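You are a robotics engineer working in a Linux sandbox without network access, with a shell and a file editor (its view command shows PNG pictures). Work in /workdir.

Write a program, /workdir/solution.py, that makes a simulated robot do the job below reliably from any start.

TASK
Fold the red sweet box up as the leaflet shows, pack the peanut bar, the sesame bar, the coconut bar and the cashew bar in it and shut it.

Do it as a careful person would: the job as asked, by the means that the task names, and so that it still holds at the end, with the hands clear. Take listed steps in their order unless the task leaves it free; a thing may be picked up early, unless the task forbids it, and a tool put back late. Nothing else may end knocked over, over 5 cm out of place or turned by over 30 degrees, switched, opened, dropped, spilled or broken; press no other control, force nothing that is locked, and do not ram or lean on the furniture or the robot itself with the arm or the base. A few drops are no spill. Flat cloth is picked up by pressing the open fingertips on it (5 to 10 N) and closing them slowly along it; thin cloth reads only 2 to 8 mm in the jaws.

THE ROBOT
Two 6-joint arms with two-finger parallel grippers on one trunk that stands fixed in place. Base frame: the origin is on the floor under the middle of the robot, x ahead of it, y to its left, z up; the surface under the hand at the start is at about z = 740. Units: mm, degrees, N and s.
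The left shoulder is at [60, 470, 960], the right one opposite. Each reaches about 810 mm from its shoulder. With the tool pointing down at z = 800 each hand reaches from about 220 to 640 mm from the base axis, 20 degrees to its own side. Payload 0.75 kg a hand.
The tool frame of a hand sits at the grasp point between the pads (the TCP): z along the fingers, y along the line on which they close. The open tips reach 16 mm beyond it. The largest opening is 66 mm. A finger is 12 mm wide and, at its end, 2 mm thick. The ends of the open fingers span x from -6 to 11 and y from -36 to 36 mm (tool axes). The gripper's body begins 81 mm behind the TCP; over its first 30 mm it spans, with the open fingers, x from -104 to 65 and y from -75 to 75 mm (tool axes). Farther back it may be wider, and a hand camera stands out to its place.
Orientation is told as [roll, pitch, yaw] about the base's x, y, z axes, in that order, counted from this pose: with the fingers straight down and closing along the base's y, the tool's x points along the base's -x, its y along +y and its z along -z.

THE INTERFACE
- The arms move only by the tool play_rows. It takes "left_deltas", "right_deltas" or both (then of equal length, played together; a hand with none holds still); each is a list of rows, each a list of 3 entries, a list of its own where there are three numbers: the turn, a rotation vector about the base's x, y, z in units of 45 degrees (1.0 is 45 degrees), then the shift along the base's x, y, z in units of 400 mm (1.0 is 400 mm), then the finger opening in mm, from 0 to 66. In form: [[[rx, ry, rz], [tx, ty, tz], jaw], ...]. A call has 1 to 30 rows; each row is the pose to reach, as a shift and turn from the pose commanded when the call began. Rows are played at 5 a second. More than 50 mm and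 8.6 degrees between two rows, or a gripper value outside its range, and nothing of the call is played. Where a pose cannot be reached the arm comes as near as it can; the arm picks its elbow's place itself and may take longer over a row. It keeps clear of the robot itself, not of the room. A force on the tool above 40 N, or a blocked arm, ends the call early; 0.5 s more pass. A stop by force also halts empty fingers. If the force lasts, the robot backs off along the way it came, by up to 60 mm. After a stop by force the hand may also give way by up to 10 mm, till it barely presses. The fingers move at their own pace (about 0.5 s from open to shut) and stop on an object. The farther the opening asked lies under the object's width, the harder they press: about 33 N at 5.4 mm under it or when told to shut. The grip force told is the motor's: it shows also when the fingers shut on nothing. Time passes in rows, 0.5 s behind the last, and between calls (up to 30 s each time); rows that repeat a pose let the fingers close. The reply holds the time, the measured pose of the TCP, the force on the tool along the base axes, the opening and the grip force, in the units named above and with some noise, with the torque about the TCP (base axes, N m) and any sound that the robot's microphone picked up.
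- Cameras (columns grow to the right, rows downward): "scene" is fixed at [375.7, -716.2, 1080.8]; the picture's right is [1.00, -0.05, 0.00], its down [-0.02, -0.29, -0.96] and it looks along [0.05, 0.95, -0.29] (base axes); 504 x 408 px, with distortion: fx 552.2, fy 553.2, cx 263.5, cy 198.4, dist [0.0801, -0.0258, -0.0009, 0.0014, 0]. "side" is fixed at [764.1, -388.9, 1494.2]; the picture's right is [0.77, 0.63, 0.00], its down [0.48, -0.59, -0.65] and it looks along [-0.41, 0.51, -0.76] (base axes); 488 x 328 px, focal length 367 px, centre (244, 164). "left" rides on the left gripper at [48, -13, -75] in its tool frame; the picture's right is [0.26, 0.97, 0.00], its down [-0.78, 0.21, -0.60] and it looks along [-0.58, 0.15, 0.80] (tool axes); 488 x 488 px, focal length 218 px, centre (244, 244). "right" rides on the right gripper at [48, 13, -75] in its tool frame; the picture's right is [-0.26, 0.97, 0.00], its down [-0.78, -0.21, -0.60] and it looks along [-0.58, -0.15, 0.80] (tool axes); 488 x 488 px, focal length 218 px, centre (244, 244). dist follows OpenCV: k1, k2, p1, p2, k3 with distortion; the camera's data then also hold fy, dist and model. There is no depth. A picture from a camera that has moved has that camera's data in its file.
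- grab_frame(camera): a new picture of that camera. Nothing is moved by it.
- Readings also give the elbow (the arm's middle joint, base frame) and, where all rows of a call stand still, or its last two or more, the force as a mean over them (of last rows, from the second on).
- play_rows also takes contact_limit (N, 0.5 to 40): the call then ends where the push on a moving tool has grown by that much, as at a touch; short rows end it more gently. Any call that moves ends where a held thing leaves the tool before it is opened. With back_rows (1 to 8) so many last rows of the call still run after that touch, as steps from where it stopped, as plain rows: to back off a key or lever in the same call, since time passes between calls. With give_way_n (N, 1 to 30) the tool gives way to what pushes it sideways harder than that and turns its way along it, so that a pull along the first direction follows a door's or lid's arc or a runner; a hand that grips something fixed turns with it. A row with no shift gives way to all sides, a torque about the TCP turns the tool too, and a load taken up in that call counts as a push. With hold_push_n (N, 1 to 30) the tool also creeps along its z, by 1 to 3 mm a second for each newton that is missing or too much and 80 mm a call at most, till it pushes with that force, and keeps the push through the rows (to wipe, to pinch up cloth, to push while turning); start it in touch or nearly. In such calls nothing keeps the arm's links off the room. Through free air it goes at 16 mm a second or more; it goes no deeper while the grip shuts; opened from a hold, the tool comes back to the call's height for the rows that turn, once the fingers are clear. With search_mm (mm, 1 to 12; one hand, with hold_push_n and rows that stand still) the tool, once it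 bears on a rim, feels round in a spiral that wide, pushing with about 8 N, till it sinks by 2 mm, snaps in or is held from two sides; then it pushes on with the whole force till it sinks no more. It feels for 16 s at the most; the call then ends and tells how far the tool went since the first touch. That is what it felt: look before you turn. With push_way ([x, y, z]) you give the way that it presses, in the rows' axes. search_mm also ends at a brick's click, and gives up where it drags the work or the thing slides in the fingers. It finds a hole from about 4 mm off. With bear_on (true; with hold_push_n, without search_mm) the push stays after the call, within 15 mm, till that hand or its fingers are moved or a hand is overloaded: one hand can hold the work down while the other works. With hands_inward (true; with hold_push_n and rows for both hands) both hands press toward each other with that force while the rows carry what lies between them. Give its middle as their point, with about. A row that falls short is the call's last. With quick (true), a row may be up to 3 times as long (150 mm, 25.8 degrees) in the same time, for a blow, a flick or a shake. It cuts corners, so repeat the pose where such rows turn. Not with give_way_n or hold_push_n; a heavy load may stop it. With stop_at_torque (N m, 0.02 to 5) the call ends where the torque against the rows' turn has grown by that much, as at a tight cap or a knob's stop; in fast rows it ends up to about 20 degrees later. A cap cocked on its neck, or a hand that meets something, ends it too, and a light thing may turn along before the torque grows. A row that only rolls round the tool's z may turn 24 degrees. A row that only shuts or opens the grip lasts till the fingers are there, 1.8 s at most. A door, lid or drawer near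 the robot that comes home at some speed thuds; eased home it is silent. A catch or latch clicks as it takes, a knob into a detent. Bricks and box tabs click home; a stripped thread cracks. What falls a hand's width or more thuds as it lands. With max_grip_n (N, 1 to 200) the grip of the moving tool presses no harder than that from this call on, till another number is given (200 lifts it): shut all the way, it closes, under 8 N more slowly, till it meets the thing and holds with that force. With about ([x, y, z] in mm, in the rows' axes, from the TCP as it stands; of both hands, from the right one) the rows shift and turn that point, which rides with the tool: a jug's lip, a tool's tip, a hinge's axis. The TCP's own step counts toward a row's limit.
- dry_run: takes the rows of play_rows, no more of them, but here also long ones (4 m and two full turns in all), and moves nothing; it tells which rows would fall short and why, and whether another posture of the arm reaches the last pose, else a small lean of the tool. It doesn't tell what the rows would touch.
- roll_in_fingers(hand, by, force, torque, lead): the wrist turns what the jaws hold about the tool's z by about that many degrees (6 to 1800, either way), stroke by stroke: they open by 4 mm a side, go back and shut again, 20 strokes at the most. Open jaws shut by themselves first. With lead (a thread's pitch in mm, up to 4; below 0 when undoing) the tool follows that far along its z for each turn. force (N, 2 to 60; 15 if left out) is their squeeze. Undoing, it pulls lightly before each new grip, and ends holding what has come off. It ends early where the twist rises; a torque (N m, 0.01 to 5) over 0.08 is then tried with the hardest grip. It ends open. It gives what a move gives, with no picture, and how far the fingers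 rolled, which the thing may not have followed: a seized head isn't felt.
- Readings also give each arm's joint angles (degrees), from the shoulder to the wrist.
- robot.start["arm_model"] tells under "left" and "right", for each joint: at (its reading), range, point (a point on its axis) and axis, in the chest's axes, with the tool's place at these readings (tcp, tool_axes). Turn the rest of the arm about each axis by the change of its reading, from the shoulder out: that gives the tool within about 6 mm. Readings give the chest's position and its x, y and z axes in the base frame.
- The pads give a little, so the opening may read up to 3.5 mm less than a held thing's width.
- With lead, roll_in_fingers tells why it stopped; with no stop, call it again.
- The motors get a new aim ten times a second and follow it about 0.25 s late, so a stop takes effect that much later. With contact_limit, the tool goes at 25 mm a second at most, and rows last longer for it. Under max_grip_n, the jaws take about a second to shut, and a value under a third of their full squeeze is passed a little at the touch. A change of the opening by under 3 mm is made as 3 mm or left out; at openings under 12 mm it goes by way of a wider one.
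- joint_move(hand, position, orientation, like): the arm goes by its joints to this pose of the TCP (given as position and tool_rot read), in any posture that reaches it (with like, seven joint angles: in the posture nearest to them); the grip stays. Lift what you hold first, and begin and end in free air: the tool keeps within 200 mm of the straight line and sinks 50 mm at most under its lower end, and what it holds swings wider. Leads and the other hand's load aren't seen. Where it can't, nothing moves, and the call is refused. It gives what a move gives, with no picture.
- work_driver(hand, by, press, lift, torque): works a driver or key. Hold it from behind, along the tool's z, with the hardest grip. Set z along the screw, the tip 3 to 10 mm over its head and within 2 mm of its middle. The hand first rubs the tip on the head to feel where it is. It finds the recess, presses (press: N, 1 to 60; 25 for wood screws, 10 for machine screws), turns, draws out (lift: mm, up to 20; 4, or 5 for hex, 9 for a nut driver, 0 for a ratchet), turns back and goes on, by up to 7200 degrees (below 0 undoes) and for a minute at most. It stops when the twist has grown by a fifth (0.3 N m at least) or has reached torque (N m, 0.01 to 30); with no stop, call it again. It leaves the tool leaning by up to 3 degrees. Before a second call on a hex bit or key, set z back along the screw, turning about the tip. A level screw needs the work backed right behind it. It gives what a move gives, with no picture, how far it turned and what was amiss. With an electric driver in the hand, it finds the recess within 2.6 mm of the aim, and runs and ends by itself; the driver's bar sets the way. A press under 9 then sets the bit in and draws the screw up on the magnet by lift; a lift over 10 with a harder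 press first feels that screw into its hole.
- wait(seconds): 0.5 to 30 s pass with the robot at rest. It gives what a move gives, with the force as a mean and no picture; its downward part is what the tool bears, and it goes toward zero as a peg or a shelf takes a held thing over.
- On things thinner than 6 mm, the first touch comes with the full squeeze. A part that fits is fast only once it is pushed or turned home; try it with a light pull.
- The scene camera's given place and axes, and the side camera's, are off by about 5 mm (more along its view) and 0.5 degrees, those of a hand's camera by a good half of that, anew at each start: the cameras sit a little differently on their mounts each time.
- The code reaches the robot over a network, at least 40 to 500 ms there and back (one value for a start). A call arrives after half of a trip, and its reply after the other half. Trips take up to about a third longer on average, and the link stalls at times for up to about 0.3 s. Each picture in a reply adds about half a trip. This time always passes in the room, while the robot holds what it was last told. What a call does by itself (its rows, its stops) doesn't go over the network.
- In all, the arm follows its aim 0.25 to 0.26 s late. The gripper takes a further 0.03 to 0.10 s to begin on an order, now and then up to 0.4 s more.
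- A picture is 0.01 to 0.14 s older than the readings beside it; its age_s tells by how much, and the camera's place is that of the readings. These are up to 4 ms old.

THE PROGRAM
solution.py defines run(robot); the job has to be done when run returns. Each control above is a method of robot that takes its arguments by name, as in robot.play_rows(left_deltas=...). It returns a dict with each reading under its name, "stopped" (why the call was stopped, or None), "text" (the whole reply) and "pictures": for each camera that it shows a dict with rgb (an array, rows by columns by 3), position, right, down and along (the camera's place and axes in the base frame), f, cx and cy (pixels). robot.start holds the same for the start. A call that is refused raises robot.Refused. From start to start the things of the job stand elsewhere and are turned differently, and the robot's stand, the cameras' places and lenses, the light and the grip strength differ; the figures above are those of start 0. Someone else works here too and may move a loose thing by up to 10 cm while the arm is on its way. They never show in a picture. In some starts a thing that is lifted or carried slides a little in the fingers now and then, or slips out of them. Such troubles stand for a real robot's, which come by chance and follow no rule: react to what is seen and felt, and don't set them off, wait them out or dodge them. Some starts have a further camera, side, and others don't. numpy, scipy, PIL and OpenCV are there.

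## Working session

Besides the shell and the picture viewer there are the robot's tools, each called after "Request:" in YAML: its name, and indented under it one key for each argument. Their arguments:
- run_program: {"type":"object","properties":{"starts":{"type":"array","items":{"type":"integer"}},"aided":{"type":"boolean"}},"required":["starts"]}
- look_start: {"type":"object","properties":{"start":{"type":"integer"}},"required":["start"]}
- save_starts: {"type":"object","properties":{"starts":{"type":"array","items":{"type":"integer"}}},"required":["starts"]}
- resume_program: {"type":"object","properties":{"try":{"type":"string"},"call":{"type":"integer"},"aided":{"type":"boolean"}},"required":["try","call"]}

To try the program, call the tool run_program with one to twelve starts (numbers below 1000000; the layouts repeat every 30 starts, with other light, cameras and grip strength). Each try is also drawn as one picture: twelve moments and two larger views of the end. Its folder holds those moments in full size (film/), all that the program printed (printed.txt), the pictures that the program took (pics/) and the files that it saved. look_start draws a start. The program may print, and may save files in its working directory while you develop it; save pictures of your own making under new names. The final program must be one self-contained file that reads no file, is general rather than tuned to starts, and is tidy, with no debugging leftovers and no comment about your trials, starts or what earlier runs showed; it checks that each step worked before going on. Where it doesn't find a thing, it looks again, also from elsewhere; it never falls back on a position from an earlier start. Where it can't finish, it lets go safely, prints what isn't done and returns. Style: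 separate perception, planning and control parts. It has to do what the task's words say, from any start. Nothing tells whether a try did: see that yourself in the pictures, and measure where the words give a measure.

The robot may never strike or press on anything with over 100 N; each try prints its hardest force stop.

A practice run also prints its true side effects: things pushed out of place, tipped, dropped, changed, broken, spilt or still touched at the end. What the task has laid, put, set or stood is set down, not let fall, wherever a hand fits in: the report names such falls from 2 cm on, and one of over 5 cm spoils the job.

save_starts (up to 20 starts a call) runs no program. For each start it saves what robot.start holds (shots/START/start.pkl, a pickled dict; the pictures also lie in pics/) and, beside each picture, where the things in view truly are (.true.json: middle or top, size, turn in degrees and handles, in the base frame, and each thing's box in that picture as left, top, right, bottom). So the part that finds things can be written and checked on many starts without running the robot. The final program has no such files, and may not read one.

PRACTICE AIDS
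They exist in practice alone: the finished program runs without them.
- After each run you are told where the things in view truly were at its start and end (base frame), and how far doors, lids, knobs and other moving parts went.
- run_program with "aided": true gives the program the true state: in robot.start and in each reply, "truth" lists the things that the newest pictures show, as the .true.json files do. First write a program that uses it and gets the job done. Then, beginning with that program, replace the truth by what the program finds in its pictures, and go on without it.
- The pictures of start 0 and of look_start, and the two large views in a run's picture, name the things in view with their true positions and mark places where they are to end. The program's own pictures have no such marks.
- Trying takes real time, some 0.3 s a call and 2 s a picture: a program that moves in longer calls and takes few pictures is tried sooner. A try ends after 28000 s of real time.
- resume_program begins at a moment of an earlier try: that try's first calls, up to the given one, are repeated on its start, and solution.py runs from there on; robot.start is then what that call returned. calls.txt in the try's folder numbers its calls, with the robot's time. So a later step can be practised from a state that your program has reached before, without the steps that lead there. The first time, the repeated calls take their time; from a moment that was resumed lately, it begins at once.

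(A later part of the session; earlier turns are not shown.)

```bash
cd /workdir && cat src/20_perception.py src/30_control.py
```

```text
# ==================================================================== perception

class View:
    """One picture with its camera.  eye and R are moved to their best estimates by World."""

    def __init__(self, name, picture):
        self.name, self.rgb = name, picture["rgb"]
        self.eye = self.told_eye = np.array(picture["position"], float)
        self.R = self.told_R = squared_up(np.transpose([picture[k] for k in ("right", "down", "along")]))
        self.focal = vec(picture["f"], picture.get("fy") or picture["f"])
        self.centre = vec(picture["cx"], picture["cy"]) - 0.5
        self.dist = picture.get("dist")
        self.q = self.gap = None
        self.image = cv2.GaussianBlur(self.rgb.astype(np.float32), (0, 0), 0.7)
        r, g, b = cv2.split(self.image)
        self.size = vec(r.shape[1], r.shape[0])
        self.light = np.maximum(r, np.maximum(g, b))
        self.redness = r - np.maximum(g, b)
        self.red = ((self.redness > 0.22 * r + 4) & (g - b < 0.5 * self.redness)).astype(np.float32)
        self.dark = 0.27 * np.percentile(self.light, 85)

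    def project(self, points):
        X = (points - self.eye) @ self.R
        depth = np.maximum(X[..., 2], 1e-3)
        x, y = X[..., 0] / depth, X[..., 1] / depth
        if self.dist is not None:
            k1, k2, p1, p2, k3 = self.dist
            r2 = np.minimum(x * x + y * y, 1)
            k = 1 + r2 * (k1 + r2 * (k2 + r2 * k3))
            x, y = x * k + 2 * p1 * x * y + p2 * (r2 + 2 * x * x), y * k + p1 * (r2 + 2 * y * y) + 2 * p2 * x * y
        return np.stack([x, y], -1) * self.focal + self.centre

    def rays(self, pixels):
        x = (np.asarray(pixels, float) - self.centre) / self.focal
        if self.dist is not None and x.size:
            x = cv2.undistortPoints(x.reshape(-1, 1, 2), np.eye(3), vec(*self.dist)).reshape(x.shape)
        return np.concatenate([x, np.ones(x.shape[:-1] + (1,))], -1) @ self.R.T

    def shows(self, points, pixels, border=3):
        ahead = (points - self.eye) @ self.R[:, 2] > 25
        return ahead & (pixels > border).all(-1) & (pixels < self.size - 1 - border).all(-1)

    def slope(self, points, normals):
        """Pixels along each picture normal for a shift of each point by 1 mm along x, y, z."""
        X, n = (points - self.eye) @ self.R, normals * self.focal
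        return np.c_[n / X[:, 2:], -(n * X[:, :2]).sum(1) / X[:, 2] ** 2] @ self.R.T


def sample(image, pixels):
    return map_coordinates(image, [pixels[..., 1], pixels[..., 0]], order=1, mode="nearest")


def across(view, points, tangents, inward):
    """Pixels of edge points, their picture normals pointing away from inward, and pixels per mm."""
    pixels = view.project(points)
    along = view.project(points + tangents) - pixels
    scale = np.linalg.norm(along, axis=1) + 1e-9
    normals = np.c_[along[:, 1], -along[:, 0]] / scale[:, None]
    normals *= -np.sign(((view.project(inward) - pixels) * normals).sum(1))[:, None]
    return pixels, normals, scale


def steepest_fall(profiles, allowed, steps, least):
    """Where each profile (at half-pixel steps) falls most, and whether it falls enough."""
    fall, steps = profiles[:, 4:-8] - profiles[:, 8:-4], steps[6:-6]
    score = np.where(allowed, fall, 0) * (1 - 0.3 * (steps / steps[-1]) ** 2)
    rows, j = np.arange(len(score)), score.argmax(1)
    found = (score[rows, j] > least) & (j > 0) & (j < len(steps) - 1)
    j = np.clip(j, 1, len(steps) - 2)
    a, b, c = fall[rows, j - 1], fall[rows, j], fall[rows, j + 1]
    return steps[j] + 0.25 * np.clip((a - c) / np.minimum(a - 2 * b + c, -1e-6), -2, 2), found


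def search_lines(pixels, normals, reach):
    steps = np.arange(-reach - 3, reach + 3.01, 0.5)
    return steps, pixels[:, None] + normals[:, None] * steps[None, :, None]


def box_edges(box, view, reach):
    """Match the outline of the box against the red in the picture.

    Returns the panels, points, picture normals, matched pixels and weights of the matches.
    """
    panel = RIM[:, 0].astype(int)
    axes = box.axes[panel]
    outer = np.einsum("nij,nj->ni", axes[:, :, :2], RIM[:, 1:3]) + box.origins[panel]
    tangent, face = np.einsum("nij,nj->ni", axes[:, :, :2], RIM[:, 3:5]), axes[:, :, 2]
    outward = np.cross(tangent, face)
    inner_seen = (((view.eye - outer) * face).sum(1) > CARD / 2)[:, None]
    near, far = outer + face * CARD * inner_seen, outer + face * CARD * ~inner_seen
    rim_seen = ((view.eye - outer) * outward).sum(1) > 0
    rim_lit = (rim_seen & (outward[:, 2] > np.where(inner_seen, face, -face)[:, 2] - 0.3))[:, None]
    points = np.where(rim_lit, far, near)
    pixels, normals, scale = across(view, points, tangent, np.where(rim_lit, near, points - outward))
    dark_rim = np.where(rim_seen, np.abs(((view.project(far) - pixels) * normals).sum(1)), 0)[:, None]
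    i = np.nonzero(view.shows(points, pixels) & (scale > 0.12))[0]
    sight = points[i] - view.eye
    i = i[box.first_hit(view.eye, sight)[1] > 1 - 1.5 / np.linalg.norm(sight, axis=1)]
    for beyond in (1.0, 3.0):
        i = i[box.first_hit(view.eye, view.rays(pixels[i] + normals[i] * (dark_rim[i] + beyond)))[0] < 0]
    steps, lines = search_lines(pixels[i], normals[i], reach)
    red = sample(view.red, lines)
    behind = sample(view.light, lines[:, 12:] + (normals[i] * dark_rim[i])[:, None])
    allowed = (red[:, :-12] > 0.5) & (red[:, 12:] < 0.5) & (behind > view.dark)
    shift, found = steepest_fall(sample(view.redness, lines), allowed, steps, 6)
    i, shift = i[found], shift[found]
    return panel[i], points[i], normals[i], pixels[i] + normals[i] * shift[:, None], np.minimum(1, scale[i] * 4 / 3)


def finger_edges(view, p, R, reach):
    """Match the ends of the open fingers against the dark shapes in their own camera's picture."""
    s, points, tangents, inward = SIGN[view.name], [], [], []
    for side, near_x, far_x in ((-s, 13.7, -3.2), (s, 12.9, -5.9)):
        corners = [vec(x, side * view.gap / 2, z) for x, z in ((near_x, 0), (7.9, TIP_Z), (-2.3, TIP_Z), (far_x, 0))]
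        for a, b in zip(corners, corners[1:]):
            for t in np.linspace(0.2, 0.8, 7):
                points.append(a + (b - a) * t)
                tangents.append(unit(b - a))
                inward.append(vec(TIP_X, a[1], 5))
    points = np.array(points) @ R.T + p
    pixels, normals, _ = across(view, points, np.array(tangents) @ R.T, np.array(inward) @ R.T + p)
    steps, lines = search_lines(pixels, normals, reach)
    light = sample(view.light, lines)
    allowed = (light[:, :-12] < 1.3 * view.dark) & (light[:, 12:] > 1.7 * light[:, :-12])
    shift, found = steepest_fall(-light, allowed, steps, 12)
    return points[found], normals[found], (pixels + normals * shift[:, None])[found]


def find_blank(views):
    """x, y and yaw of the flat blank, by matching its shape to the red seen on the table."""
    cell = 5.0
    x, y = np.meshgrid(np.arange(-100, 900, cell), np.arange(-700, 700, cell))
    table = np.stack([x, y, np.full_like(x, TABLE + CARD)], -1)
    votes = np.zeros(x.shape, np.float32)
    for view in views:
        pixels = view.project(table)
        seen = view.shows(table, pixels) & (sample(view.light, pixels) > view.dark)
        votes += seen * (2 * sample(view.red, pixels) - 1) * (0.5 if view.name in HANDS else 1)
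    half, best = 60, (-np.inf,)
    for yaw in range(-180, 180, 3):
        shape = np.zeros((2 * half + 1, 2 * half + 1), np.uint8)
        for outline in OUTLINES:
            corners = outline @ turn((0, 0, yaw))[:2, :2].T / cell + half
            cv2.fillConvexPoly(shape, np.int32(corners * 16), 1, shift=4)
        pattern = 2.0 * shape - cv2.dilate(shape, np.ones((7, 7), np.uint8))
        pattern[cv2.erode(shape, np.ones((9, 9), np.uint8)) > 0] = 0.3
        score = cv2.filter2D(votes, -1, pattern.astype(np.float32), borderType=cv2.BORDER_CONSTANT)
        score += 0.5 * pattern[pattern < 0].sum() * len(views)
        k = np.unravel_index(score.argmax(), score.shape)
        best = max(best, (score[k], x[k], y[k], yaw))
    return best[1:]


class World:
    """One Gaussian estimate of the arms' reading errors, the cameras' mounts and the box."""

    ARM_SPREAD = [1.2, 0.8, 0.8, 2.8, 1.8, 3.0] + [2.5] * 3 + [0.3] * 3 + [3.0] * 3 + [0.3] * 3
    PART = {"left": slice(0, 18), "right": slice(18, 36), "scene": slice(36, 42), "side": slice(42, 48),
            "box": slice(48, 53 + len(PANELS))}

    def __init__(self, chains):
        self.chains = chains
        fixed = [6.0] * 3 + [0.5] * 3
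        spread = self.ARM_SPREAD * 2 + fixed * 2 + [20, 20, 0.1, 0.05, 0.05, 5] + [0.3] * (len(PANELS) - 1)
        self.x = np.zeros(len(spread))
        self.x[self.PART["box"].start + 2] = TABLE
        self.cov = np.diag(np.square(spread))

    @property
    def box(self):
        return Box(self.x[self.PART["box"]])

    def slot(self, name):
        pose = {"x": 0, "y": 1, "z": 2, "roll": 3, "pitch": 4, "yaw": 5}
        return self.PART["box"].start + (pose[name] if name in pose else 5 + INDEX[name])

    def expect(self, name, value, spread):
        """Forget what was known of one number of the box and take this guess for it."""
        i = self.slot(name)
        self.cov[i, :] = self.cov[:, i] = 0
        self.cov[i, i] = spread ** 2
        if value is not None:
            self.x[i] = value

    def spread(self, name):
        return np.sqrt(self.cov[self.slot(name), self.slot(name)])

    def tool(self, hand, q):
        """True pose of the TCP at these joint readings."""
        x, shoulder = self.x[self.PART[hand]], self.chains[hand].points[1]
        p, R = self.chains[hand].pose(q + x[:6])
        stand = turn(x[9:12])
        return stand @ (p - shoulder) + shoulder + x[6:9], stand @ R

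    def joints(self, hand, p, R, near):
        """Joint readings at which the TCP truly has this pose, and by how much they miss it."""
        x, shoulder = self.x[self.PART[hand]], self.chains[hand].points[1]
        stand = turn(x[9:12]).T
        q, miss = self.chains[hand].solve(stand @ (p - x[6:9] - shoulder) + shoulder, stand @ R, near + x[:6])
        return q - x[:6], miss

    def place(self, view, jitter=np.zeros(6)):
        """Put the view's camera at its best estimate; returns how that depends on the unknowns."""
        part, D = self.PART[view.name], np.zeros((6, len(self.x)))
        x = self.x[part]
        if view.name in HANDS:
            p, R = self.tool(view.name, view.q)
            offset, axes = camera_mount(view.name)
            view.eye, view.R = p + R @ (offset + x[12:15]), R @ turn(x[15:18]) @ axes
            chain, zero = self.chains[view.name], np.zeros((3, 3))
            D[:, part] = np.hstack([chain.jacobian(view.q + x[:6], view.eye), np.block(
                [[np.eye(3), -skew(view.eye - chain.points[1]) * DEG, R, zero], [zero, np.eye(3), zero, R]])])
        else:
            view.eye, view.R = view.told_eye + x[:3], turn(x[3:]) @ view.told_R
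            D[:, part] = np.eye(6)
        view.eye, view.R = view.eye + jitter[:3], turn(jitter[3:]) @ view.R
        return D

    def absorb(self, views, reaches=(8, 5, 3, 3), fingers=False, jitter=1.0):
        """Refine all unknowns by these views; returns the number of good edge matches."""
        n, prior = len(self.x), np.r_[self.x, np.zeros(6 * len(views))]
        stiffness = np.diag(np.r_[np.zeros(n), np.tile(1 / np.square(jitter * vec(.4, .4, .4, .1, .1, .1)), len(views))])
        stiffness[:n, :n] = np.linalg.inv(self.cov)
        state = prior.copy()
        for reach in reaches:
            noise, matches = max(0.7, reach / 5), [None] * len(views)
            for _ in range(4):
                box, normal, pull, good = self.box, stiffness.copy(), stiffness @ (prior - state), 0
                for k, view in enumerate(views):
                    own = slice(n + 6 * k, n + 6 * k + 6)
                    D = self.place(view, state[own])
                    if matches[k] is None:
                        matches[k] = self._match(box, view, reach, fingers)
                    J, miss, weight = self._linearise(box, view, D, *matches[k], len(state), own)
                    weight = weight / (1 + (miss / noise) ** 2) / (3 * noise ** 2)
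                    normal += J.T @ (J * weight[:, None])
                    pull += J.T @ (weight * miss)
                    good += int((np.abs(miss) < 1).sum())
                state += np.linalg.solve(normal, pull)
                self.x = state[:n].copy()
        self.cov = np.linalg.inv(normal)[:n, :n]
        return good

    def _match(self, box, view, reach, fingers):
        panel, points, normals, pixels, weight = box_edges(box, view, reach)
        flat = np.einsum("ni,nij->nj", points - box.origins[panel], box.axes[panel])
        own = None
        if fingers and view.name in HANDS and view.gap > 60:
            p, R = self._tool_of(view)
            tips, tip_normals, tip_pixels = finger_edges(view, p, R, reach)
            own = (tips - p) @ R, tip_normals, tip_pixels
        return (panel, flat, normals, pixels, weight), own

    def _tool_of(self, view):
        x, (offset, axes) = self.x[self.PART[view.name]], camera_mount(view.name)
        R = view.R @ (turn(x[15:18]) @ axes).T
        return view.eye - R @ (offset + x[12:15]), R

    def _linearise(self, box, view, D, edges, tips, size, own):
        panel, flat, normals, pixels, weight = edges
        points = np.einsum("nij,nj->ni", box.axes[panel], flat) + box.origins[panel]
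        G, J, first = view.slope(points, normals), np.zeros((len(panel), size)), self.PART["box"].start
        J[:, own] = -np.c_[G, np.cross(points - view.eye, G) * DEG]
        J[:, :len(self.x)] = J[:, own] @ D
        J[:, first:first + 6] = np.c_[G, np.cross(points - box.p, G) * DEG]
        swing = (np.cross(box.hinges, points[:, None] - box.pivots) * G[:, None]).sum(2) * DEG
        J[:, first + 6:len(self.x)] = (swing * CARRIED_BY[panel])[:, 1:]
        miss = ((pixels - view.project(points)) * normals).sum(1)
        if tips is not None:
            p, R = self._tool_of(view)
            points, mount = tips[0] @ R.T + p, self.PART[view.name].start + 12
            G, K = view.slope(points, tips[1]), np.zeros((len(points), size))
            K[:, mount:mount + 6] = -np.c_[G @ R, np.cross(points - view.eye, G) @ R * DEG]
            J, weight = np.vstack([J, K]), np.r_[weight, np.ones(len(K))]
            miss = np.r_[miss, ((tips[2] - view.project(points)) * tips[1]).sum(1)]
        return J, miss, weight


# ======================================================================= control

class Pose:
    """A true pose of a hand: where its point (tool frame) is, its axes, its opening and its push."""

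    def __init__(self, at, R, jaw=0.0, point=TIP, push=(0, 0, 0)):
        self.at, self.R, self.jaw, self.point, self.push = vec(*at), R, float(jaw), point, vec(*push)

    @property
    def tcp(self):
        return self.at - self.R @ self.point

    def but(self, **changes):
        return Pose(**{**vars(self), **changes})

    def shifted(self, shift):
        return self.but(at=self.at + shift)

    def turned(self, pivot, rotvec):
        return self.but(at=pivot + turn(rotvec) @ (self.at - pivot), R=turn(rotvec) @ self.R)

    def backed(self, distance):
        return self.but(at=self.at - distance * self.R[:, 2], push=(0, 0, 0))

    def outline(self):
        return hand_points(self.jaw) @ self.R.T + self.tcp

    def toward(self, other, share):
        start = self.tcp + self.R @ other.point
        return Pose(start + (other.at - start) * share, turn(turn_of(other.R @ self.R.T) * share) @ self.R,
                    self.jaw + (other.jaw - self.jaw) * share, other.point,
                    self.push + (other.push - self.push) * share)


class Arm:
    """What is known of one arm: its readings, its command, and how the joints trail that command."""

    FRICTION = vec(0.17, 0.73, 0.42, 0.22, 0.27, 0.2)
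    STIFFNESS = vec(70, 240, 250, 85, 250, 20) * 1000 * DEG ** 2

    def __init__(self, hand, chain, reply):
        self.hand, self.chain = hand, chain
        self.read(reply)
        self.jaw = min(66.0, self.gap)
        self.trail = np.c_[np.zeros(6), self.FRICTION]
        self.trail_cov = np.tile(np.diag([0.3, 0.05]) ** 2, (6, 1, 1))
        self.trail[:, 0] = self.sag()
        self.lean = np.zeros(6)
        self.resync()

    def read(self, reply):
        hand = self.hand
        if hand + "_position" in reply:
            rough = np.array(reply[hand + "_joint angles"])[[0, 1, 3, 4, 5, 6]]
            pose = vec(*reply[hand + "_position"]), attitude(*reply[hand + "_tool_rot"])
            self.q = self.chain.solve(*pose, rough)[0]
            self.gap, self.grip = reply[hand + "_finger_gap"], reply[hand + "_gripper_force"]
            self.force = vec(*reply[hand + "_force"])

    def sag(self):
        p, R = self.chain.pose(self.q)
        return self.chain.solve(p + 6 * UP, R, self.q)[0] - self.q

    def stiffness(self, point, direction):
        """Newtons for each mm that this point of the hand is pushed aside."""
        return 1 / np.sum((direction @ self.chain.jacobian(self.q, point)[:3]) ** 2 / self.STIFFNESS)

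    def resync(self):
        """The command is unknown after a call that ended early: start anew from the readings."""
        self.command = self.chain.pose(self.q + self.trail[:, 0])
        self.trail_cov[:, 0, 0] += 0.5 ** 2
        self.goal = None

    def learn(self, wanted, travelled):
        """Correct each joint's sag and friction by how far it ended from the wanted angle."""
        for j in range(6):
            self.trail_cov[j, 0, 0] += 0.03 ** 2 + (0.002 * min(travelled, 150)) ** 2
            h = vec(1, self.lean[j])
            gain = self.trail_cov[j] @ h / (h @ self.trail_cov[j] @ h + 0.07 ** 2)
            self.trail[j] += gain * (wanted[j] - self.q[j])
            self.trail_cov[j] -= np.outer(gain, h @ self.trail_cov[j])
        self.trail[:, 1] = np.clip(self.trail[:, 1], 0.5 * self.FRICTION, 1.5 * self.FRICTION)


class Rig:
    """Moves the hands through true poses and takes pictures."""

    def __init__(self, robot):
        start = robot.start
        self.robot, self.reply = robot, start
        chains = {h: Chain(start["arm_model"][h], start["chest position"], start["chest axes"]) for h in HANDS}
        self.world = World(chains)
        self.arms = {h: Arm(h, chains[h], start) for h in HANDS}
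        self.cameras = list(start["pictures"])
        self.sounds = []

    def view(self, name, picture=None):
        view = View(name, picture or self.robot.grab_frame(camera=name)["pictures"][name])
        if name in HANDS:
            arm, (offset, axes) = self.arms[name], camera_mount(name)
            R = view.told_R @ axes.T
            view.q, view.gap = arm.chain.solve(view.told_eye - R @ offset, R, arm.q)[0], arm.gap
        self.world.place(view)
        return view

    def pose(self, hand, point=TIP):
        """Where the hand truly is."""
        arm = self.arms[hand]
        p, R = self.world.tool(hand, arm.q)
        return Pose(p + R @ point, R, arm.jaw, point)

    def goal(self, hand):
        """Where the hand was last told to be."""
        return self.arms[hand].goal or self.pose(hand)

    def move(self, paths, step=30.0, swing=7.0, free=True, within=None, **options):
        """Take hands through their waypoints together.

        free: the hands end touching nothing; within: then mend the last pose till it is that near (mm).
        """
        paths = {h: [w] if isinstance(w, Pose) else list(w) for h, w in paths.items()}
        done = self._play(self._interpolate(paths, step, swing), free, options)
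        for _ in range(3 if within and done else 0):
            off = {h: w[-1] for h, w in paths.items()
                   if np.linalg.norm(self.pose(h, w[-1].point).at - w[-1].at) > within}
            if not off:
                break
            for hand in off:
                self.arms[hand].goal = None
            self._play({h: [w] for h, w in off.items()}, True, options)
        return done

    def _interpolate(self, paths, step, swing):
        now, rows = {h: self.goal(h) for h in paths}, {h: [] for h in paths}
        for k in range(max(map(len, paths.values()))):
            then = {h: w[min(k, len(w) - 1)] for h, w in paths.items()}
            n = max(max(np.linalg.norm(then[h].tcp - now[h].tcp) / step,
                        np.linalg.norm(turn_of(then[h].R @ now[h].R.T)) / swing,
                        np.linalg.norm(then[h].push - now[h].push) / 3) for h in paths)
            n = max(1, int(np.ceil(n - 0.05)))
            for h in paths:
                rows[h] += [now[h].toward(then[h], (i + 1) / n) for i in range(n)]
            now = then
        return rows

    def _commands(self, hand, poses, free):
        """Commanded poses that lead the joints by their friction; also the last wanted readings."""
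        arm, commands = self.arms[hand], []
        q = arm.q if arm.goal is None else self.world.joints(hand, arm.goal.tcp, arm.goal.R, arm.q)[0]
        anchor = q.copy()
        for pose in poses:
            q, miss = self.world.joints(hand, pose.tcp, pose.R, q)
            if miss > 3:
                raise Trouble(f"the {hand} hand cannot reach {np.round(pose.at)}")
            moved = np.abs(q - anchor) > 0.04
            arm.lean[moved], anchor[moved] = np.sign(q - anchor)[moved], q[moved]
            load = pose.push @ arm.chain.jacobian(q, pose.at)[:3] / arm.STIFFNESS
            commands.append((*arm.chain.pose(q + load + arm.trail[:, 0] + arm.trail[:, 1] * arm.lean), pose.jaw))
        if free:
            commands += [commands[-1]] * 2 + [(*arm.chain.pose(q + arm.trail[:, 0]), poses[-1].jaw)]
        return commands, q

    def _within_row_limits(self, commands):
        last, rows = {h: self.arms[h].command for h in commands}, {h: [] for h in commands}
        for row in zip(*commands.values()):
            steps = {h: (p - last[h][0], turn_of(R @ last[h][1].T), jaw) for h, (p, R, jaw) in zip(commands, row)}
            n = 1 + int(max(max(np.linalg.norm(shift) / 48, np.linalg.norm(spin) / 8.4)
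                            for shift, spin, _ in steps.values()))
            for hand, (shift, spin, jaw) in steps.items():
                p, R = last[hand][:2]
                rows[hand] += [(p + shift * k / n, turn(spin * k / n) @ R, jaw) for k in range(1, n + 1)]
                last[hand] = rows[hand][-1]
        return rows

    def _play(self, rows, free, options):
        commands, wanted, before = {}, {}, {h: self.pose(h).at for h in rows}
        for hand, poses in rows.items():
            if self.arms[hand].goal is None:
                self.arms[hand].lean[:] = 0
            commands[hand], wanted[hand] = self._commands(hand, poses, free)
        commands = self._within_row_limits(commands)
        while any(commands.values()):
            deltas = {}
            for hand, chunk in commands.items():
                arm = self.arms[hand]
                p0, R0 = arm.command
                deltas[hand + "_deltas"] = [[(turn_of(R @ R0.T) / 45).tolist(), ((p - p0) / 400).tolist(), jaw]
                                            for p, R, jaw in chunk[:30]]
                *arm.command, arm.jaw = chunk[:30][-1]
                commands[hand] = chunk[30:]
            if not self.call(self.robot.play_rows, **deltas, **options):
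                for hand in rows:
                    self.arms[hand].resync()
                return False
        for hand, poses in rows.items():
            arm = self.arms[hand]
            arm.goal = poses[-1]
            if free:
                arm.learn(wanted[hand], np.linalg.norm(self.pose(hand).at - before[hand]))
        return True

    def call(self, control, **arguments):
        self.reply = control(**arguments)
        for arm in self.arms.values():
            arm.read(self.reply)
        self.sounds += [line for line in self.reply["text"].split("\n") if "sound" in line or "heard" in line]
        return not self.reply["stopped"] and "out of reach" not in self.reply["text"]
```

```bash
cd /workdir && cat src/40_planning.py src/50_skills.py
```

```text
# ====================================================================== planning

def posture(world, hand, pose):
    """Joint readings for a pose with the wrist bent the usual way, or None if it is out of reach."""
    offset = pose.tcp - 200 * pose.R[:, 2] - world.chains[hand].points[1]
    waist = -SIGN[hand] * np.arctan2(offset[1], offset[0]) / DEG
    for forearm in (0, 70, -70):
        for roll in (0, 120, -120):
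            q, miss = world.joints(hand, pose.tcp, pose.R, vec(waist, 30, 85, forearm, 60, roll))
            if miss < 1 and q[4] > 5 and abs(q[3]) < 150:
                return q
    return None


def clearance(world, pose, others):
    """How near a hand in this pose comes to the table, the stand, the box and a cloud of other points."""
    points = pose.outline()
    stand = np.maximum(points[:, 0] - STAND_FRONT, points[:, 2] - STAND_TOP).min()
    return min(points[:, 2].min() - TABLE, stand, world.box.distances(points).min(),
               others.query(points, distance_upper_bound=60)[0].min() - 10)


def apart(pose, other):
    return cKDTree(pose.outline()).query(other.outline())[0].min()


def route(world, hand, start, end, others):
    """Waypoints that keep clear of everything: up as far as needed, across by the joints, and down."""
    others, best = cKDTree(others), (-np.inf, None)
    needed = min(14, clearance(world, start, others) - 2, clearance(world, end, others) - 2)
    for height, aside in ((0, 0), (70, 0), (110, 0), (110, 90), (160, 0), (160, 120), (230, 0), (230, 150)):
        stops = [p.shifted(max(0, TABLE + height - p.at[2]) * UP) for p in (start, end)]
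        if aside:
            stops.insert(1, stops[0].toward(stops[1], 0.5).shifted(vec(0, SIGN[hand] * aside, 0)))
        joints = [posture(world, hand, p) for p in stops]
        if any(q is None for q in joints):
            continue
        if aside:
            joints[1][5] = (joints[0][5] + joints[2][5]) / 2
        way = [stops[0]]
        for a, b in zip(joints, joints[1:]):
            for q in np.linspace(a, b, 2 + int(np.max(np.abs(b - a) * vec(2, 2, 2, 1, 1, 1)) / 13))[1:]:
                p, R = world.tool(hand, q)
                way.append(Pose(p + R @ end.point, R, end.jaw, end.point))
        checked = way + [start.toward(way[0], 0.5), end.toward(way[-1], 0.5)]
        room = min(clearance(world, p, others) for p in checked)
        if room >= needed:
            return way + [end]
        if room > best[0]:
            best = room, way + [end]
    if best[0] < 0:
        raise Trouble(f"the {hand} hand finds no free way to {np.round(end.at)}")
    return best[1]


def on_panel(box, panel, u, v, w, R, **details):
    """A pose that rides on a panel; its place and axes are given as the blank lies flat."""
    return Pose(box.at(u, v, w, panel), box.axes[INDEX[panel]] @ R, **details)


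def pad(side, jaw):
    """The inner corner of the fingertip on this side (+1 or -1) of the tool's y."""
    return vec(TIP_X, side * jaw / 2, TIP_Z)


def angles(start, end, step=8.0):
    return np.linspace(start, end, 2 + int(abs(end - start) / step))[1:]


def tool_axes(y, z, like):
    """Tool axes with the fingers along z and closing along y, of the two the one nearer to like."""
    y = y * np.sign(y @ like)
    return np.column_stack([np.cross(y, z), y, z])


def scooping(box, hand, panel, edge, outward, angle, depth, force):
    """An open hand leaning outward whose lower fingertip lies under the panel, so deep past its edge."""
    box = box.folded({panel: angle})
    slope = max(angle, 45)
    R = tool_axes(unit(outward - UP), unit(-outward - UP), vec(0, 1, 0))
    at = box.at(*edge, 0, panel) - depth * (outward * cosd(slope) + UP * sind(slope))
    return Pose(at, R, 66, pad(np.sign(R[:, 1] @ outward), 66), force * box.axes[INDEX[panel]][:, 2])


def straddling(box, fixed, moving, along, slant, like):
    """A hand with a fingertip on the outer face of each of two panels, given as (panel, u, v).

    The fingers point along the crease, turned by slant towards the open side of the fold.
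    """
    a, b = box.at(*fixed[1:], 0, fixed[0]), box.at(*moving[1:], 0, moving[0])
    y = unit(b - a)
    into = np.cross(along, y)
    into *= np.sign(into @ (box.axes[INDEX[fixed[0]]][:, 2] + box.axes[INDEX[moving[0]]][:, 2]
                            + 0.05 * ((a + b) / 2 - box.pivots[INDEX[moving[0]]])))
    R = tool_axes(y, along * cosd(slant) + into * sind(slant), like)
    gap = np.linalg.norm(b - a)
    corner = vec(np.interp(slant, (0, 20, 70, 90), (10, 5, 5, 0)) * np.sign(R[:, 0] @ into), 0, 0)
    return Pose(b, R, gap, pad(np.sign(R[:, 1] @ y), gap) + corner)
# ======================================================================== skills

SETTLE = 7.0


class Skills:
    """Single actions of the hands on the box."""

    def __init__(self, rig):
        self.rig, self.world = rig, rig.world

    @property
    def box(self):
        return self.world.box

    def note(self, tag):
        pass

    def dwell(self, seconds=SETTLE):
        self.rig.call(self.rig.robot.wait, seconds=seconds)

    def go(self, hand, pose, back=30.0, within=1.0):
        """Through free air to a pose, the last stretch along the fingers."""
        rig, other = self.rig, OTHER[hand]
        if not rig.goal(other).push.any() and apart(rig.goal(other), pose) < 45:
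            self.rest(other)
        way = route(self.world, hand, rig.goal(hand), pose.backed(back), rig.goal(other).outline())
        if not rig.move({hand: way + [pose.backed(min(back, 8)), pose]}, step=40, swing=8, within=within):
            raise Trouble(f"the {hand} hand was stopped on its way")

    def rest(self, hand):
        s = SIGN[hand]
        self.go(hand, Pose((350, s * 200, TABLE + 150), leaning(30, s * 90), 66), back=0, within=None)

    def leave(self, hand, jaw=None, back=30.0):
        """Stop pushing, open if asked, and draw back along the fingers."""
        here = self.rig.goal(hand).but(push=(0, 0, 0))
        here = here.but(jaw=here.jaw if jaw is None else jaw)
        self.rig.move({hand: [here] * (0 if jaw is None else 3) + [here.backed(back)]}, step=15)

    def press(self, hand, u, v, toward=None, tilt=35.0, force=18.0):
        """Hold the card down on the table with the shut fingertips."""
        toward = SIGN[hand] * 90 if toward is None else toward
        touch = Pose(self.box.at(u, v, CARD + 1), leaning(tilt, toward))
        self.go(hand, touch.shifted(6 * UP), within=2)
        self.rig.move({hand: [touch, touch.but(push=-force * UP)]}, step=4, free=False)

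    def unpress(self, hand):
        here = self.rig.goal(hand)
        self.rig.move({hand: [here.but(push=(0, 0, 0)).shifted(lift * UP) for lift in (4, 20, 60)]}, step=20)

    def pinch(self, hand, grip, opening=26.0):
        self.go(hand, grip.but(jaw=opening), back=35)
        self.rig.move({hand: [grip] * 3}, free=False)

    def follow(self, hand, poses, step=6.0):
        return self.rig.move({hand: poses}, step=step, swing=5, free=False)

    def break_edges(self):
        """Press the blank between its side edges and roll both sides a little way off the table."""
        def grips(reach, angle, tilt, force):
            box, poses = self.box, {}
            for hand, s in SIGN.items():
                inward = vec(0, -s * cosd(angle), -sind(angle))
                lift = vec(0, -s * sind(angle), cosd(angle)) * min(3, angle / 4) * (force > 0)
                poses[hand] = Pose(box.at(0, s * 101.5, 0.8) - box.R @ inward * reach, box.R @ leaning(tilt, s * 90),
                                   66, pad(s, 66), box.R @ (inward * force + lift))
            return poses

        def through(*stages, **options):
            poses = [grips(*stage) for stage in stages]
            return self.rig.move({hand: [p[hand] for p in poses] for hand in HANDS}, **options)

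        for hand, pose in grips(50, 0, 8, 0).items():
            self.go(hand, pose.shifted(8 * UP))
        self.look(HANDS)
        through((44, 0, 4, 0), step=3, within=0.6)
        through((41, 0, 2, 0), (41, 0, 0, 14), step=4, free=False)
        self.note("squeezed")
        through((41, 8, -4, 14), (41, 16, -7, 14), (41, 25, -10, 13), step=3, free=False)
        self.note("lifted")
        self.dwell()
        self.note("held")
        through((43, 22, -8, 0), (62, 20, 5, 0), step=6)

    def scoop(self, hand, panel, edge, outward, depths, to, force):
        """Put one fingertip under a raised edge and push the panel round its crease."""
        box = self.box
        poses = [scooping(box, hand, panel, edge, outward, a, np.interp(a, *depths), force * np.sqrt(a / to))
                 for a in [box[panel], *angles(box[panel], to)]]
        under = poses[0].but(push=(0, 0, 0))
        under = under.shifted(-min(4, under.at[2] - TABLE - 4) * UP)
        self.go(hand, under.shifted(outward * (depths[1][0] + 6)), back=20)
        self.follow(hand, [under] + poses, step=4)
        self.note("top")
        self.dwell()
        self.note("held")
        self.rig.move({hand: [p.but(push=(0, 0, 0)) for p in poses[:len(poses) // 3:-1]]}, step=12, free=False)
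        self.leave(hand, back=40)

    def double_over(self, hand, grip, start, to):
        """Fold a panel onto its neighbour between the two fingertips; grip(angle) gives the pose."""
        self.go(hand, grip(start - 20).but(push=(0, 0, 0)), back=35)
        for a in np.arange(start, to, 30):
            self.follow(hand, [grip(b) for b in angles(a, min(to, a + 30))])
            self.note(f"at {min(to, a + 30):.0f}")
        self.dwell()
        self.note("held")

    def carry(self, hand, wall, x, y, yaw):
        """Take the box by a side wall and slide it to another place on the table."""
        box, s = self.box, SIGN[wall]

        def grip(box):
            return on_panel(box, wall + " side", 0, s * 124, CARD / 2, leaning(90, s * 90))

        self.pinch(hand, grip(box))
        start, end = box.state, box.state.copy()
        end[[0, 1, 5]] = x, y, yaw
        self.follow(hand, [grip(Box(state)).shifted(2 * UP) for state in np.linspace(start, end, 12)[1:]], step=15)
        self.leave(hand, jaw=30, back=40)
        for name, value, spread in (("x", x, 6), ("y", y, 6), ("yaw", yaw, 3)):
            self.world.expect(name, value, spread)

    def pitch(self, hand, wall, u, crease, by):
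        """With the panel beyond this crease held down, tip the base up by a side wall."""
        box, s = self.box, SIGN[wall]
        grip = on_panel(box, wall + " side", u, s * 122, CARD / 2, leaning(90, s * 90))
        pivot, axis = box.pivots[INDEX[crease]], -box.hinges[INDEX[crease]]
        grip = grip.turned(grip.at, -axis * by / 2)
        self.pinch(hand, grip)
        poses = [grip.turned(pivot, axis * a).but(push=UP * 2 * a / by) for a in np.linspace(0, by, 6)]
        self.follow(hand, poses)
        self.note("tipped")
        self.dwell()
        self.follow(hand, poses[::-1])
        self.leave(hand, jaw=30, back=40)
```

```bash
cd /workdir && cat dev/dbg.py dev/x14.py dev/x15.py dev/x16.py
```

```text
import pickle,time,traceback
np.set_printoptions(precision=1,suppress=True,linewidth=220)
def log(*a): open('out.txt','a').write(' '.join(f'{x:.1f}' if isinstance(x,float) else str(x) for x in a)+'\n')
SHORT={'front wall':'front','wall top':'top','inner wall':'inner','back wall':'back','lid flap':'flap','left lid wing':'left wing','right lid wing':'right wing'}
class Spy:
    """wraps robot: counts calls, keeps truth, logs odd lines"""
    def __init__(s,robot,n=0): s.r=robot; s.start=robot.start; s.Refused=robot.Refused; s.n=n; s.T={}; s.fresh=set(); s.note(robot.start); s.views=[]
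    def note(s,r):
        s.fresh=set()
        for t in r.get('truth') or []:
            n=t['name'].replace('red sweet box','').strip(); n=SHORT.get(n,n) or 'box'; s.T[n]=t; s.fresh.add(n)
    def __getattr__(s,k):
        def f(**a):
            r=getattr(s.r,k)(**a); s.n+=1; s.note(r)
            ex=[l for l in r['text'].split('\n') if not l.startswith(('time_s','left_','right_','chest','left joints allow','right joints allow','taken','stops so far'))]
            if ex or r['stopped']: log('  !call',s.n,'stopped',r['stopped'],ex)
            return r
        return f
    def tr(s,only=None):
        t=' '.join(f"{''.join(w[0] for w in n.split()) if ' ' in n else n}:{s.T[n]['now']:.1f}" for n in PANELS if n in s.fresh and abs(s.T[n].get('now',0))>0.5 and (only is None or n in only))
        if 'box' in s.fresh: b=s.T['box']; t+=f" box{np.int32(b['centre'])} y{wrap(b['yaw']+90):.0f}"+(f" TILT{b['tilt']}" if b['tilt'] else '')
        return t
def show(rig,tag='',hands=HANDS):
    s=''
    for h in hands:
        g=rig.goal(h); p=rig.pose(h,g.point); s+=f" {h[0]}{rig.world.box.local(p.at)} e{(p.at-g.at)@rig.world.box.R} f{np.int32(rig.arms[h].force@rig.world.box.R)} g{rig.arms[h].gap:.0f}"
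    log(rig.robot.n,tag,s,rig.robot.tr())
def checkpoint(rig,name):
    pickle.dump((rig.robot.n,{k:v for k,v in rig.__dict__.items() if k not in('robot','reply','world','arms')},rig.world.x,rig.world.cov,{h:dict(a.__dict__,chain=a.chain.__dict__,goal=a.goal and a.goal.__dict__) for h,a in rig.arms.items()}),open(name+'.ck','wb'))
    log('CHECKPOINT',name,rig.robot.n)
def restore(robot,data):
    n,d,x,cov,arms=pickle.loads(data); rig=Rig.__new__(Rig); rig.__dict__.update(d); rig.robot=Spy(robot,n); rig.reply=robot.start; rig.arms={}
    for h,a in arms.items():
        A=Arm.__new__(Arm); A.__dict__.update(a); A.chain=Chain.__new__(Chain); A.chain.__dict__.update(a['chain']); A.goal=a['goal'] and Pose(**a['goal']); rig.arms[h]=A
    rig.world=World({h:a.chain for h,a in rig.arms.items()}); rig.world.x=x; rig.world.cov=cov
    return rig
_view=Rig.view
def _logged_view(rig,name,picture=None):
    v=_view(rig,name,picture); r=rig.robot
    pickle.dump(dict(name=name,pic=dict(rgb=v.rgb,position=v.told_eye,right=v.told_R[:,0],down=v.told_R[:,1],along=v.told_R[:,2],f=v.focal[0],fy=v.focal[1],cx=v.centre[0]+.5,cy=v.centre[1]+.5,dist=v.dist),q=v.q,gap=v.gap,x=rig.world.x,cov=rig.world.cov,T={n:r.T[n] for n in r.fresh},n=r.n,qs={h:(a.q,a.gap) for h,a in rig.arms.items()},chains={h:a.chain.__dict__ for h,a in rig.arms.items()}),open('views.pkl','ab'))
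    return v
Rig.view=_logged_view
def calibrate(rig):
    W=rig.world; vs=[rig.view(n,p) for n,p in rig.robot.start['pictures'].items()]
    x,y,yaw=find_blank(vs)
    for n,val,sp in (('x',x,15),('y',y,15),('yaw',yaw,4)): W.expect(n,val,sp)
    W.absorb([v for v in vs if v.name not in HANDS],(10,6,3))
    W.absorb([v for v in vs if v.name in HANDS],(24,16,10,6,3,3),fingers=True)
    c=W.box.p
    for (dx,dy,z),(r,p,y) in (((-20,150,870),(40,0,0)),((-30,130,830),(20,-15,-35)),((-20,150,800),(45,10,25))):
        rig.move({h:Pose((c[0]+dx,c[1]+s*dy,z),attitude(-s*r,p,s*y),66) for h,s in SIGN.items()})
        log('cal',W.absorb([rig.view(h) for h in HANDS],(12,8,5,3,3),fingers=True),W.box.state[:6]); show(rig)
_call=Rig.call
def _logged_call(rig,control,**a):
    ok=_call(rig,control,**a); rec={'n':rig.robot.n,'ok':ok,'stopped':rig.reply['stopped']}
    for h,A in rig.arms.items():
        if h+'_torque' in rig.reply:
            rec[h]=dict(q=A.q,cmd=A.chain.solve(*A.command,A.q)[0],w=np.r_[rig.reply[h+'_force'],rig.reply[h+'_torque']],J=A.chain.jacobian(A.q),lean=A.lean.copy(),trail=A.trail.copy(),moved=h+'_deltas' in a)
    pickle.dump(rec,open('states.pkl','ab')); return ok
Rig.call=_logged_call
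_play=Rig._play
def _checked_play(rig,rows,free,options):
    W=rig.world; B=W.box; msg=''
    for h,ps in rows.items():
        q=rig.arms[h].q; worst={}; q4=999; o=OTHER[h]
        for k,p in enumerate(ps):
            q,miss=W.joints(h,p.tcp,p.R,q); q4=min(q4,abs(q[4])); P=p.outline()
            if k%2 and k!=len(ps)-1: continue
            d={'stand':np.maximum(P[:,0]-STAND_FRONT,P[:,2]-STAND_TOP).min()-10,'table':P[-len(GRIPPER):,2].min()-TABLE-22,'hand':cKDTree((rows[o][k] if o in rows else rig.goal(o)).outline()).query(P,distance_upper_bound=80)[0].min()-25,'leaflet':(605+0.55*(P[:,2]-TABLE)-P[:,0]).min()-5}
            if free and k>2: d.update({n:x+1.4 for n,x in zip(PANELS,B.distances(P))})
            for n,x in d.items(): worst[n]=min(worst.get(n,1e9),x)
            worst['limit']=min(worst.get('limit',1e9),np.minimum(q-W.chains[h].limits[0],W.chains[h].limits[1]-q).min()-6)
        bad={n:round(float(x)) for n,x in worst.items() if x<0}
        if q4<15: bad['q4']=round(q4)
        if bad: msg+=f' {h} {bad}'
    if msg: log('   ? call',rig.robot.n+1,msg)
    return _play(rig,rows,free,options)
Rig._play=_checked_play
def _note(S,tag): show(S.rig,str(tag),[h for h in HANDS if not (S.rig.goal(h).push[2]<-10 and S.rig.goal(h).jaw==0)])
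Skills.note=_note
def _look(S,cams=('side',),expect={}):
    rig=S.rig; W=rig.world
    for n,a in expect.items(): W.expect(n,a,1)
    if type(rig.robot.r).__name__=='Fake': return
    vs=[rig.view(c) for c in cams]
    for n in PANELS:
        if n!='base' and n in rig.robot.fresh: W.expect(n,rig.robot.T[n]['now'],0.3)
    for n,sp in (('x',4),('y',4),('yaw',1.5)): W.expect(n,None,sp)
    g=W.absorb(vs,(14,8,5,3,3)); log(rig.robot.n,'look',cams,g,W.box.state[[0,1,5]],rig.robot.tr())
Skills.look=_look
def sides(S):
    rig=S.rig
    S.break_edges(); S.look(HANDS+('side',),{'left side':14,'right side':14})
    for h,s in SIGN.items():
        S.rest(h); S.press(OTHER[h],0,-s*10,tilt=30)
        S.scoop(h,h+' side',(0,s*142.7),S.box.R@vec(0,s,0),((14,45,80),(6,7,11)),126,5.5)
        S.look((h,'side'),{h+' side':75}); S.unpress(OTHER[h])
def ears(S):
    rig=S.rig
    for h,s in SIGN.items():
        S.rest(h); S.press(OTHER[h],0,-s*45)
        for e,n in ((-1,' front ear'),(1,' back ear')):
            box=S.box; down=-s*box.axes[INDEX[h+' side']][:,1]
            def grip(a):
                B=box.folded({h+n:max(a,80)}); f=(h+' side',e*(59.2-32),s*124); m=(h+n,e*(59.2+32),s*124)
                return straddling(B,f,m,down,5 if e<0 else 20,box.R[:,1]).but(at=box.folded({h+n:a}).at(*m[1:],0,m[0]))
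            S.double_over(h,grip,0,150)
            rig.move({h:[grip(a) for a in (120,90,70)]},step=12,free=False); S.leave(h,back=40)
            S.look((h,'side'),{h+n:90})
        S.unpress(OTHER[h])
def experiment(rig):
    S=Skills(rig); S.unpress('left'); S.look(HANDS)
    sides(S); checkpoint(rig,'sides'); ears(S); checkpoint(rig,'ears')
def front_up(S,h):
    rig=S.rig; o=OTHER[h]; out=-S.box.R[:,0]; toward=S.box.yaw+180
    S.press(h,-88,0,toward); S.pitch(o,o,25,'front',30); S.unpress(h); S.look(HANDS+('side',),{'front':15})
    S.press(o,5,0,toward+180,tilt=35)
    S.scoop(h,'front',(-148.5,0),out,((15,45,80),(12,50,55)),92,8); S.look((h,'side'),{'front':54}); S.unpress(o)
def roll(S,h):
    rig=S.rig; o=OTHER[h]; toward=S.box.yaw+180
    S.press(o,35,-SIGN[h]*20,toward+180,tilt=42,force=22)
    box=S.box; f0=box['front']
    def state(a): return box.folded({'front':np.interp(a,(-20,0,35),(f0-8,f0+4,90)),'top':max(a,0)/2,'inner':max(a,0)/2})
    def grip(a):
        f=('front',-103.7+26,0); m=('inner',-110.4-26,0)
        g=straddling(state(max(a,80)),f,m,box.R[:,1],90,vec(0,1,0))
        return g.but(at=state(a).at(*m[1:],0,m[0]),push=g.R[:,2]*np.interp(a,(0,60,120,180),(2,6,6,4)))
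    S.double_over(h,grip,0,170); S.look(('side','scene'))
    g=grip(179.5); S.follow(h,[g]); S.note('180'); rig.move({h:[g.but(jaw=0)]*4},free=False); S.note('shut'); S.dwell(); S.note('held')
    S.leave(h,jaw=40,back=50); S.look((h,'side','scene')); S.unpress(o)
def experiment(rig):
    S=Skills(rig)
    if CK is None:
        for n in PANELS:
            if 'side' in n or 'ear' in n: rig.world.expect(n,75 if 'side' in n else 90,1)
    S.rest('left'); S.carry('right','right',391,40,-80); S.rest('right'); S.look(HANDS+('side',)); checkpoint(rig,'turned')
    front_up(S,'left'); checkpoint(rig,'frontup'); roll(S,'left'); checkpoint(rig,'rolled')
def roll(S,h):
    rig=S.rig; o=OTHER[h]; toward=S.box.yaw+180
    S.press(o,22,-SIGN[h]*20,toward+180,tilt=40,force=22)
    box=S.box; f0=box['front']
    def state(a): return box.folded({'front':np.interp(a,(0,10,40,110,150,180),(f0,45,65,70,82,90)),'top':a/2,'inner':a/2})
    def grip(a):
        f=('front',-103.7+26,0); m=('inner',-110.4-27,0)
        g=straddling(state(max(a,120)),f,m,box.R[:,1],90,vec(0,1,0)); B=state(a); at=B.at(*m[1:],0,m[0])
        jaw=np.clip((at[2]-TABLE-14)/0.8,0,g.jaw); jaw=0 if jaw<12 and a<90 else jaw
        n=B.axes[INDEX['inner']][:,2]
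        return g.but(at=at,jaw=jaw,point=g.point*vec(1,jaw/g.jaw,1),push=n*np.interp(a,(0,40,110,140),(1,4,6,0))+g.R[:,2]*np.interp(a,(110,140,180),(0,5,4)))
    g=grip(0); g=g.but(push=(0,0,0)).shifted(-8*UP)
    S.go(h,g.shifted(-22*box.R[:,0]),back=20); S.follow(h,[g]); a=0
    for b in (5,10,25,40,55,70,85,100,115,130,145,160,170,179.5):
        S.follow(h,[grip(x) for x in angles(a,b,2.5 if b<=10 else 8)]); a=b; S.note(f'{b} f{state(b)["front"]:.0f}')
        if b in (100,145): rig.view('side'); rig.view('scene'); rig.view(o)
    g=grip(179.5); rig.move({h:[g.but(jaw=0)]*4},free=False); S.note('shut'); S.dwell(); S.note('held')
    S.leave(h,jaw=40,back=50); S.look((h,'side','scene')); S.unpress(o)
def experiment(rig):
    S=Skills(rig); h='left'; o='right'
    if CK is None:
        for n in PANELS:
            if 'side' in n or 'ear' in n: rig.world.expect(n,75 if 'side' in n else 90,1)
    S.look(HANDS+('side',))
    S.press(h,-88,0,S.box.yaw+180); S.pitch(o,o,25,'front',30); S.unpress(h); S.look(HANDS+('side',),{'front':15}); checkpoint(rig,'pitched')
    roll(S,'left'); checkpoint(rig,'rolled')
```

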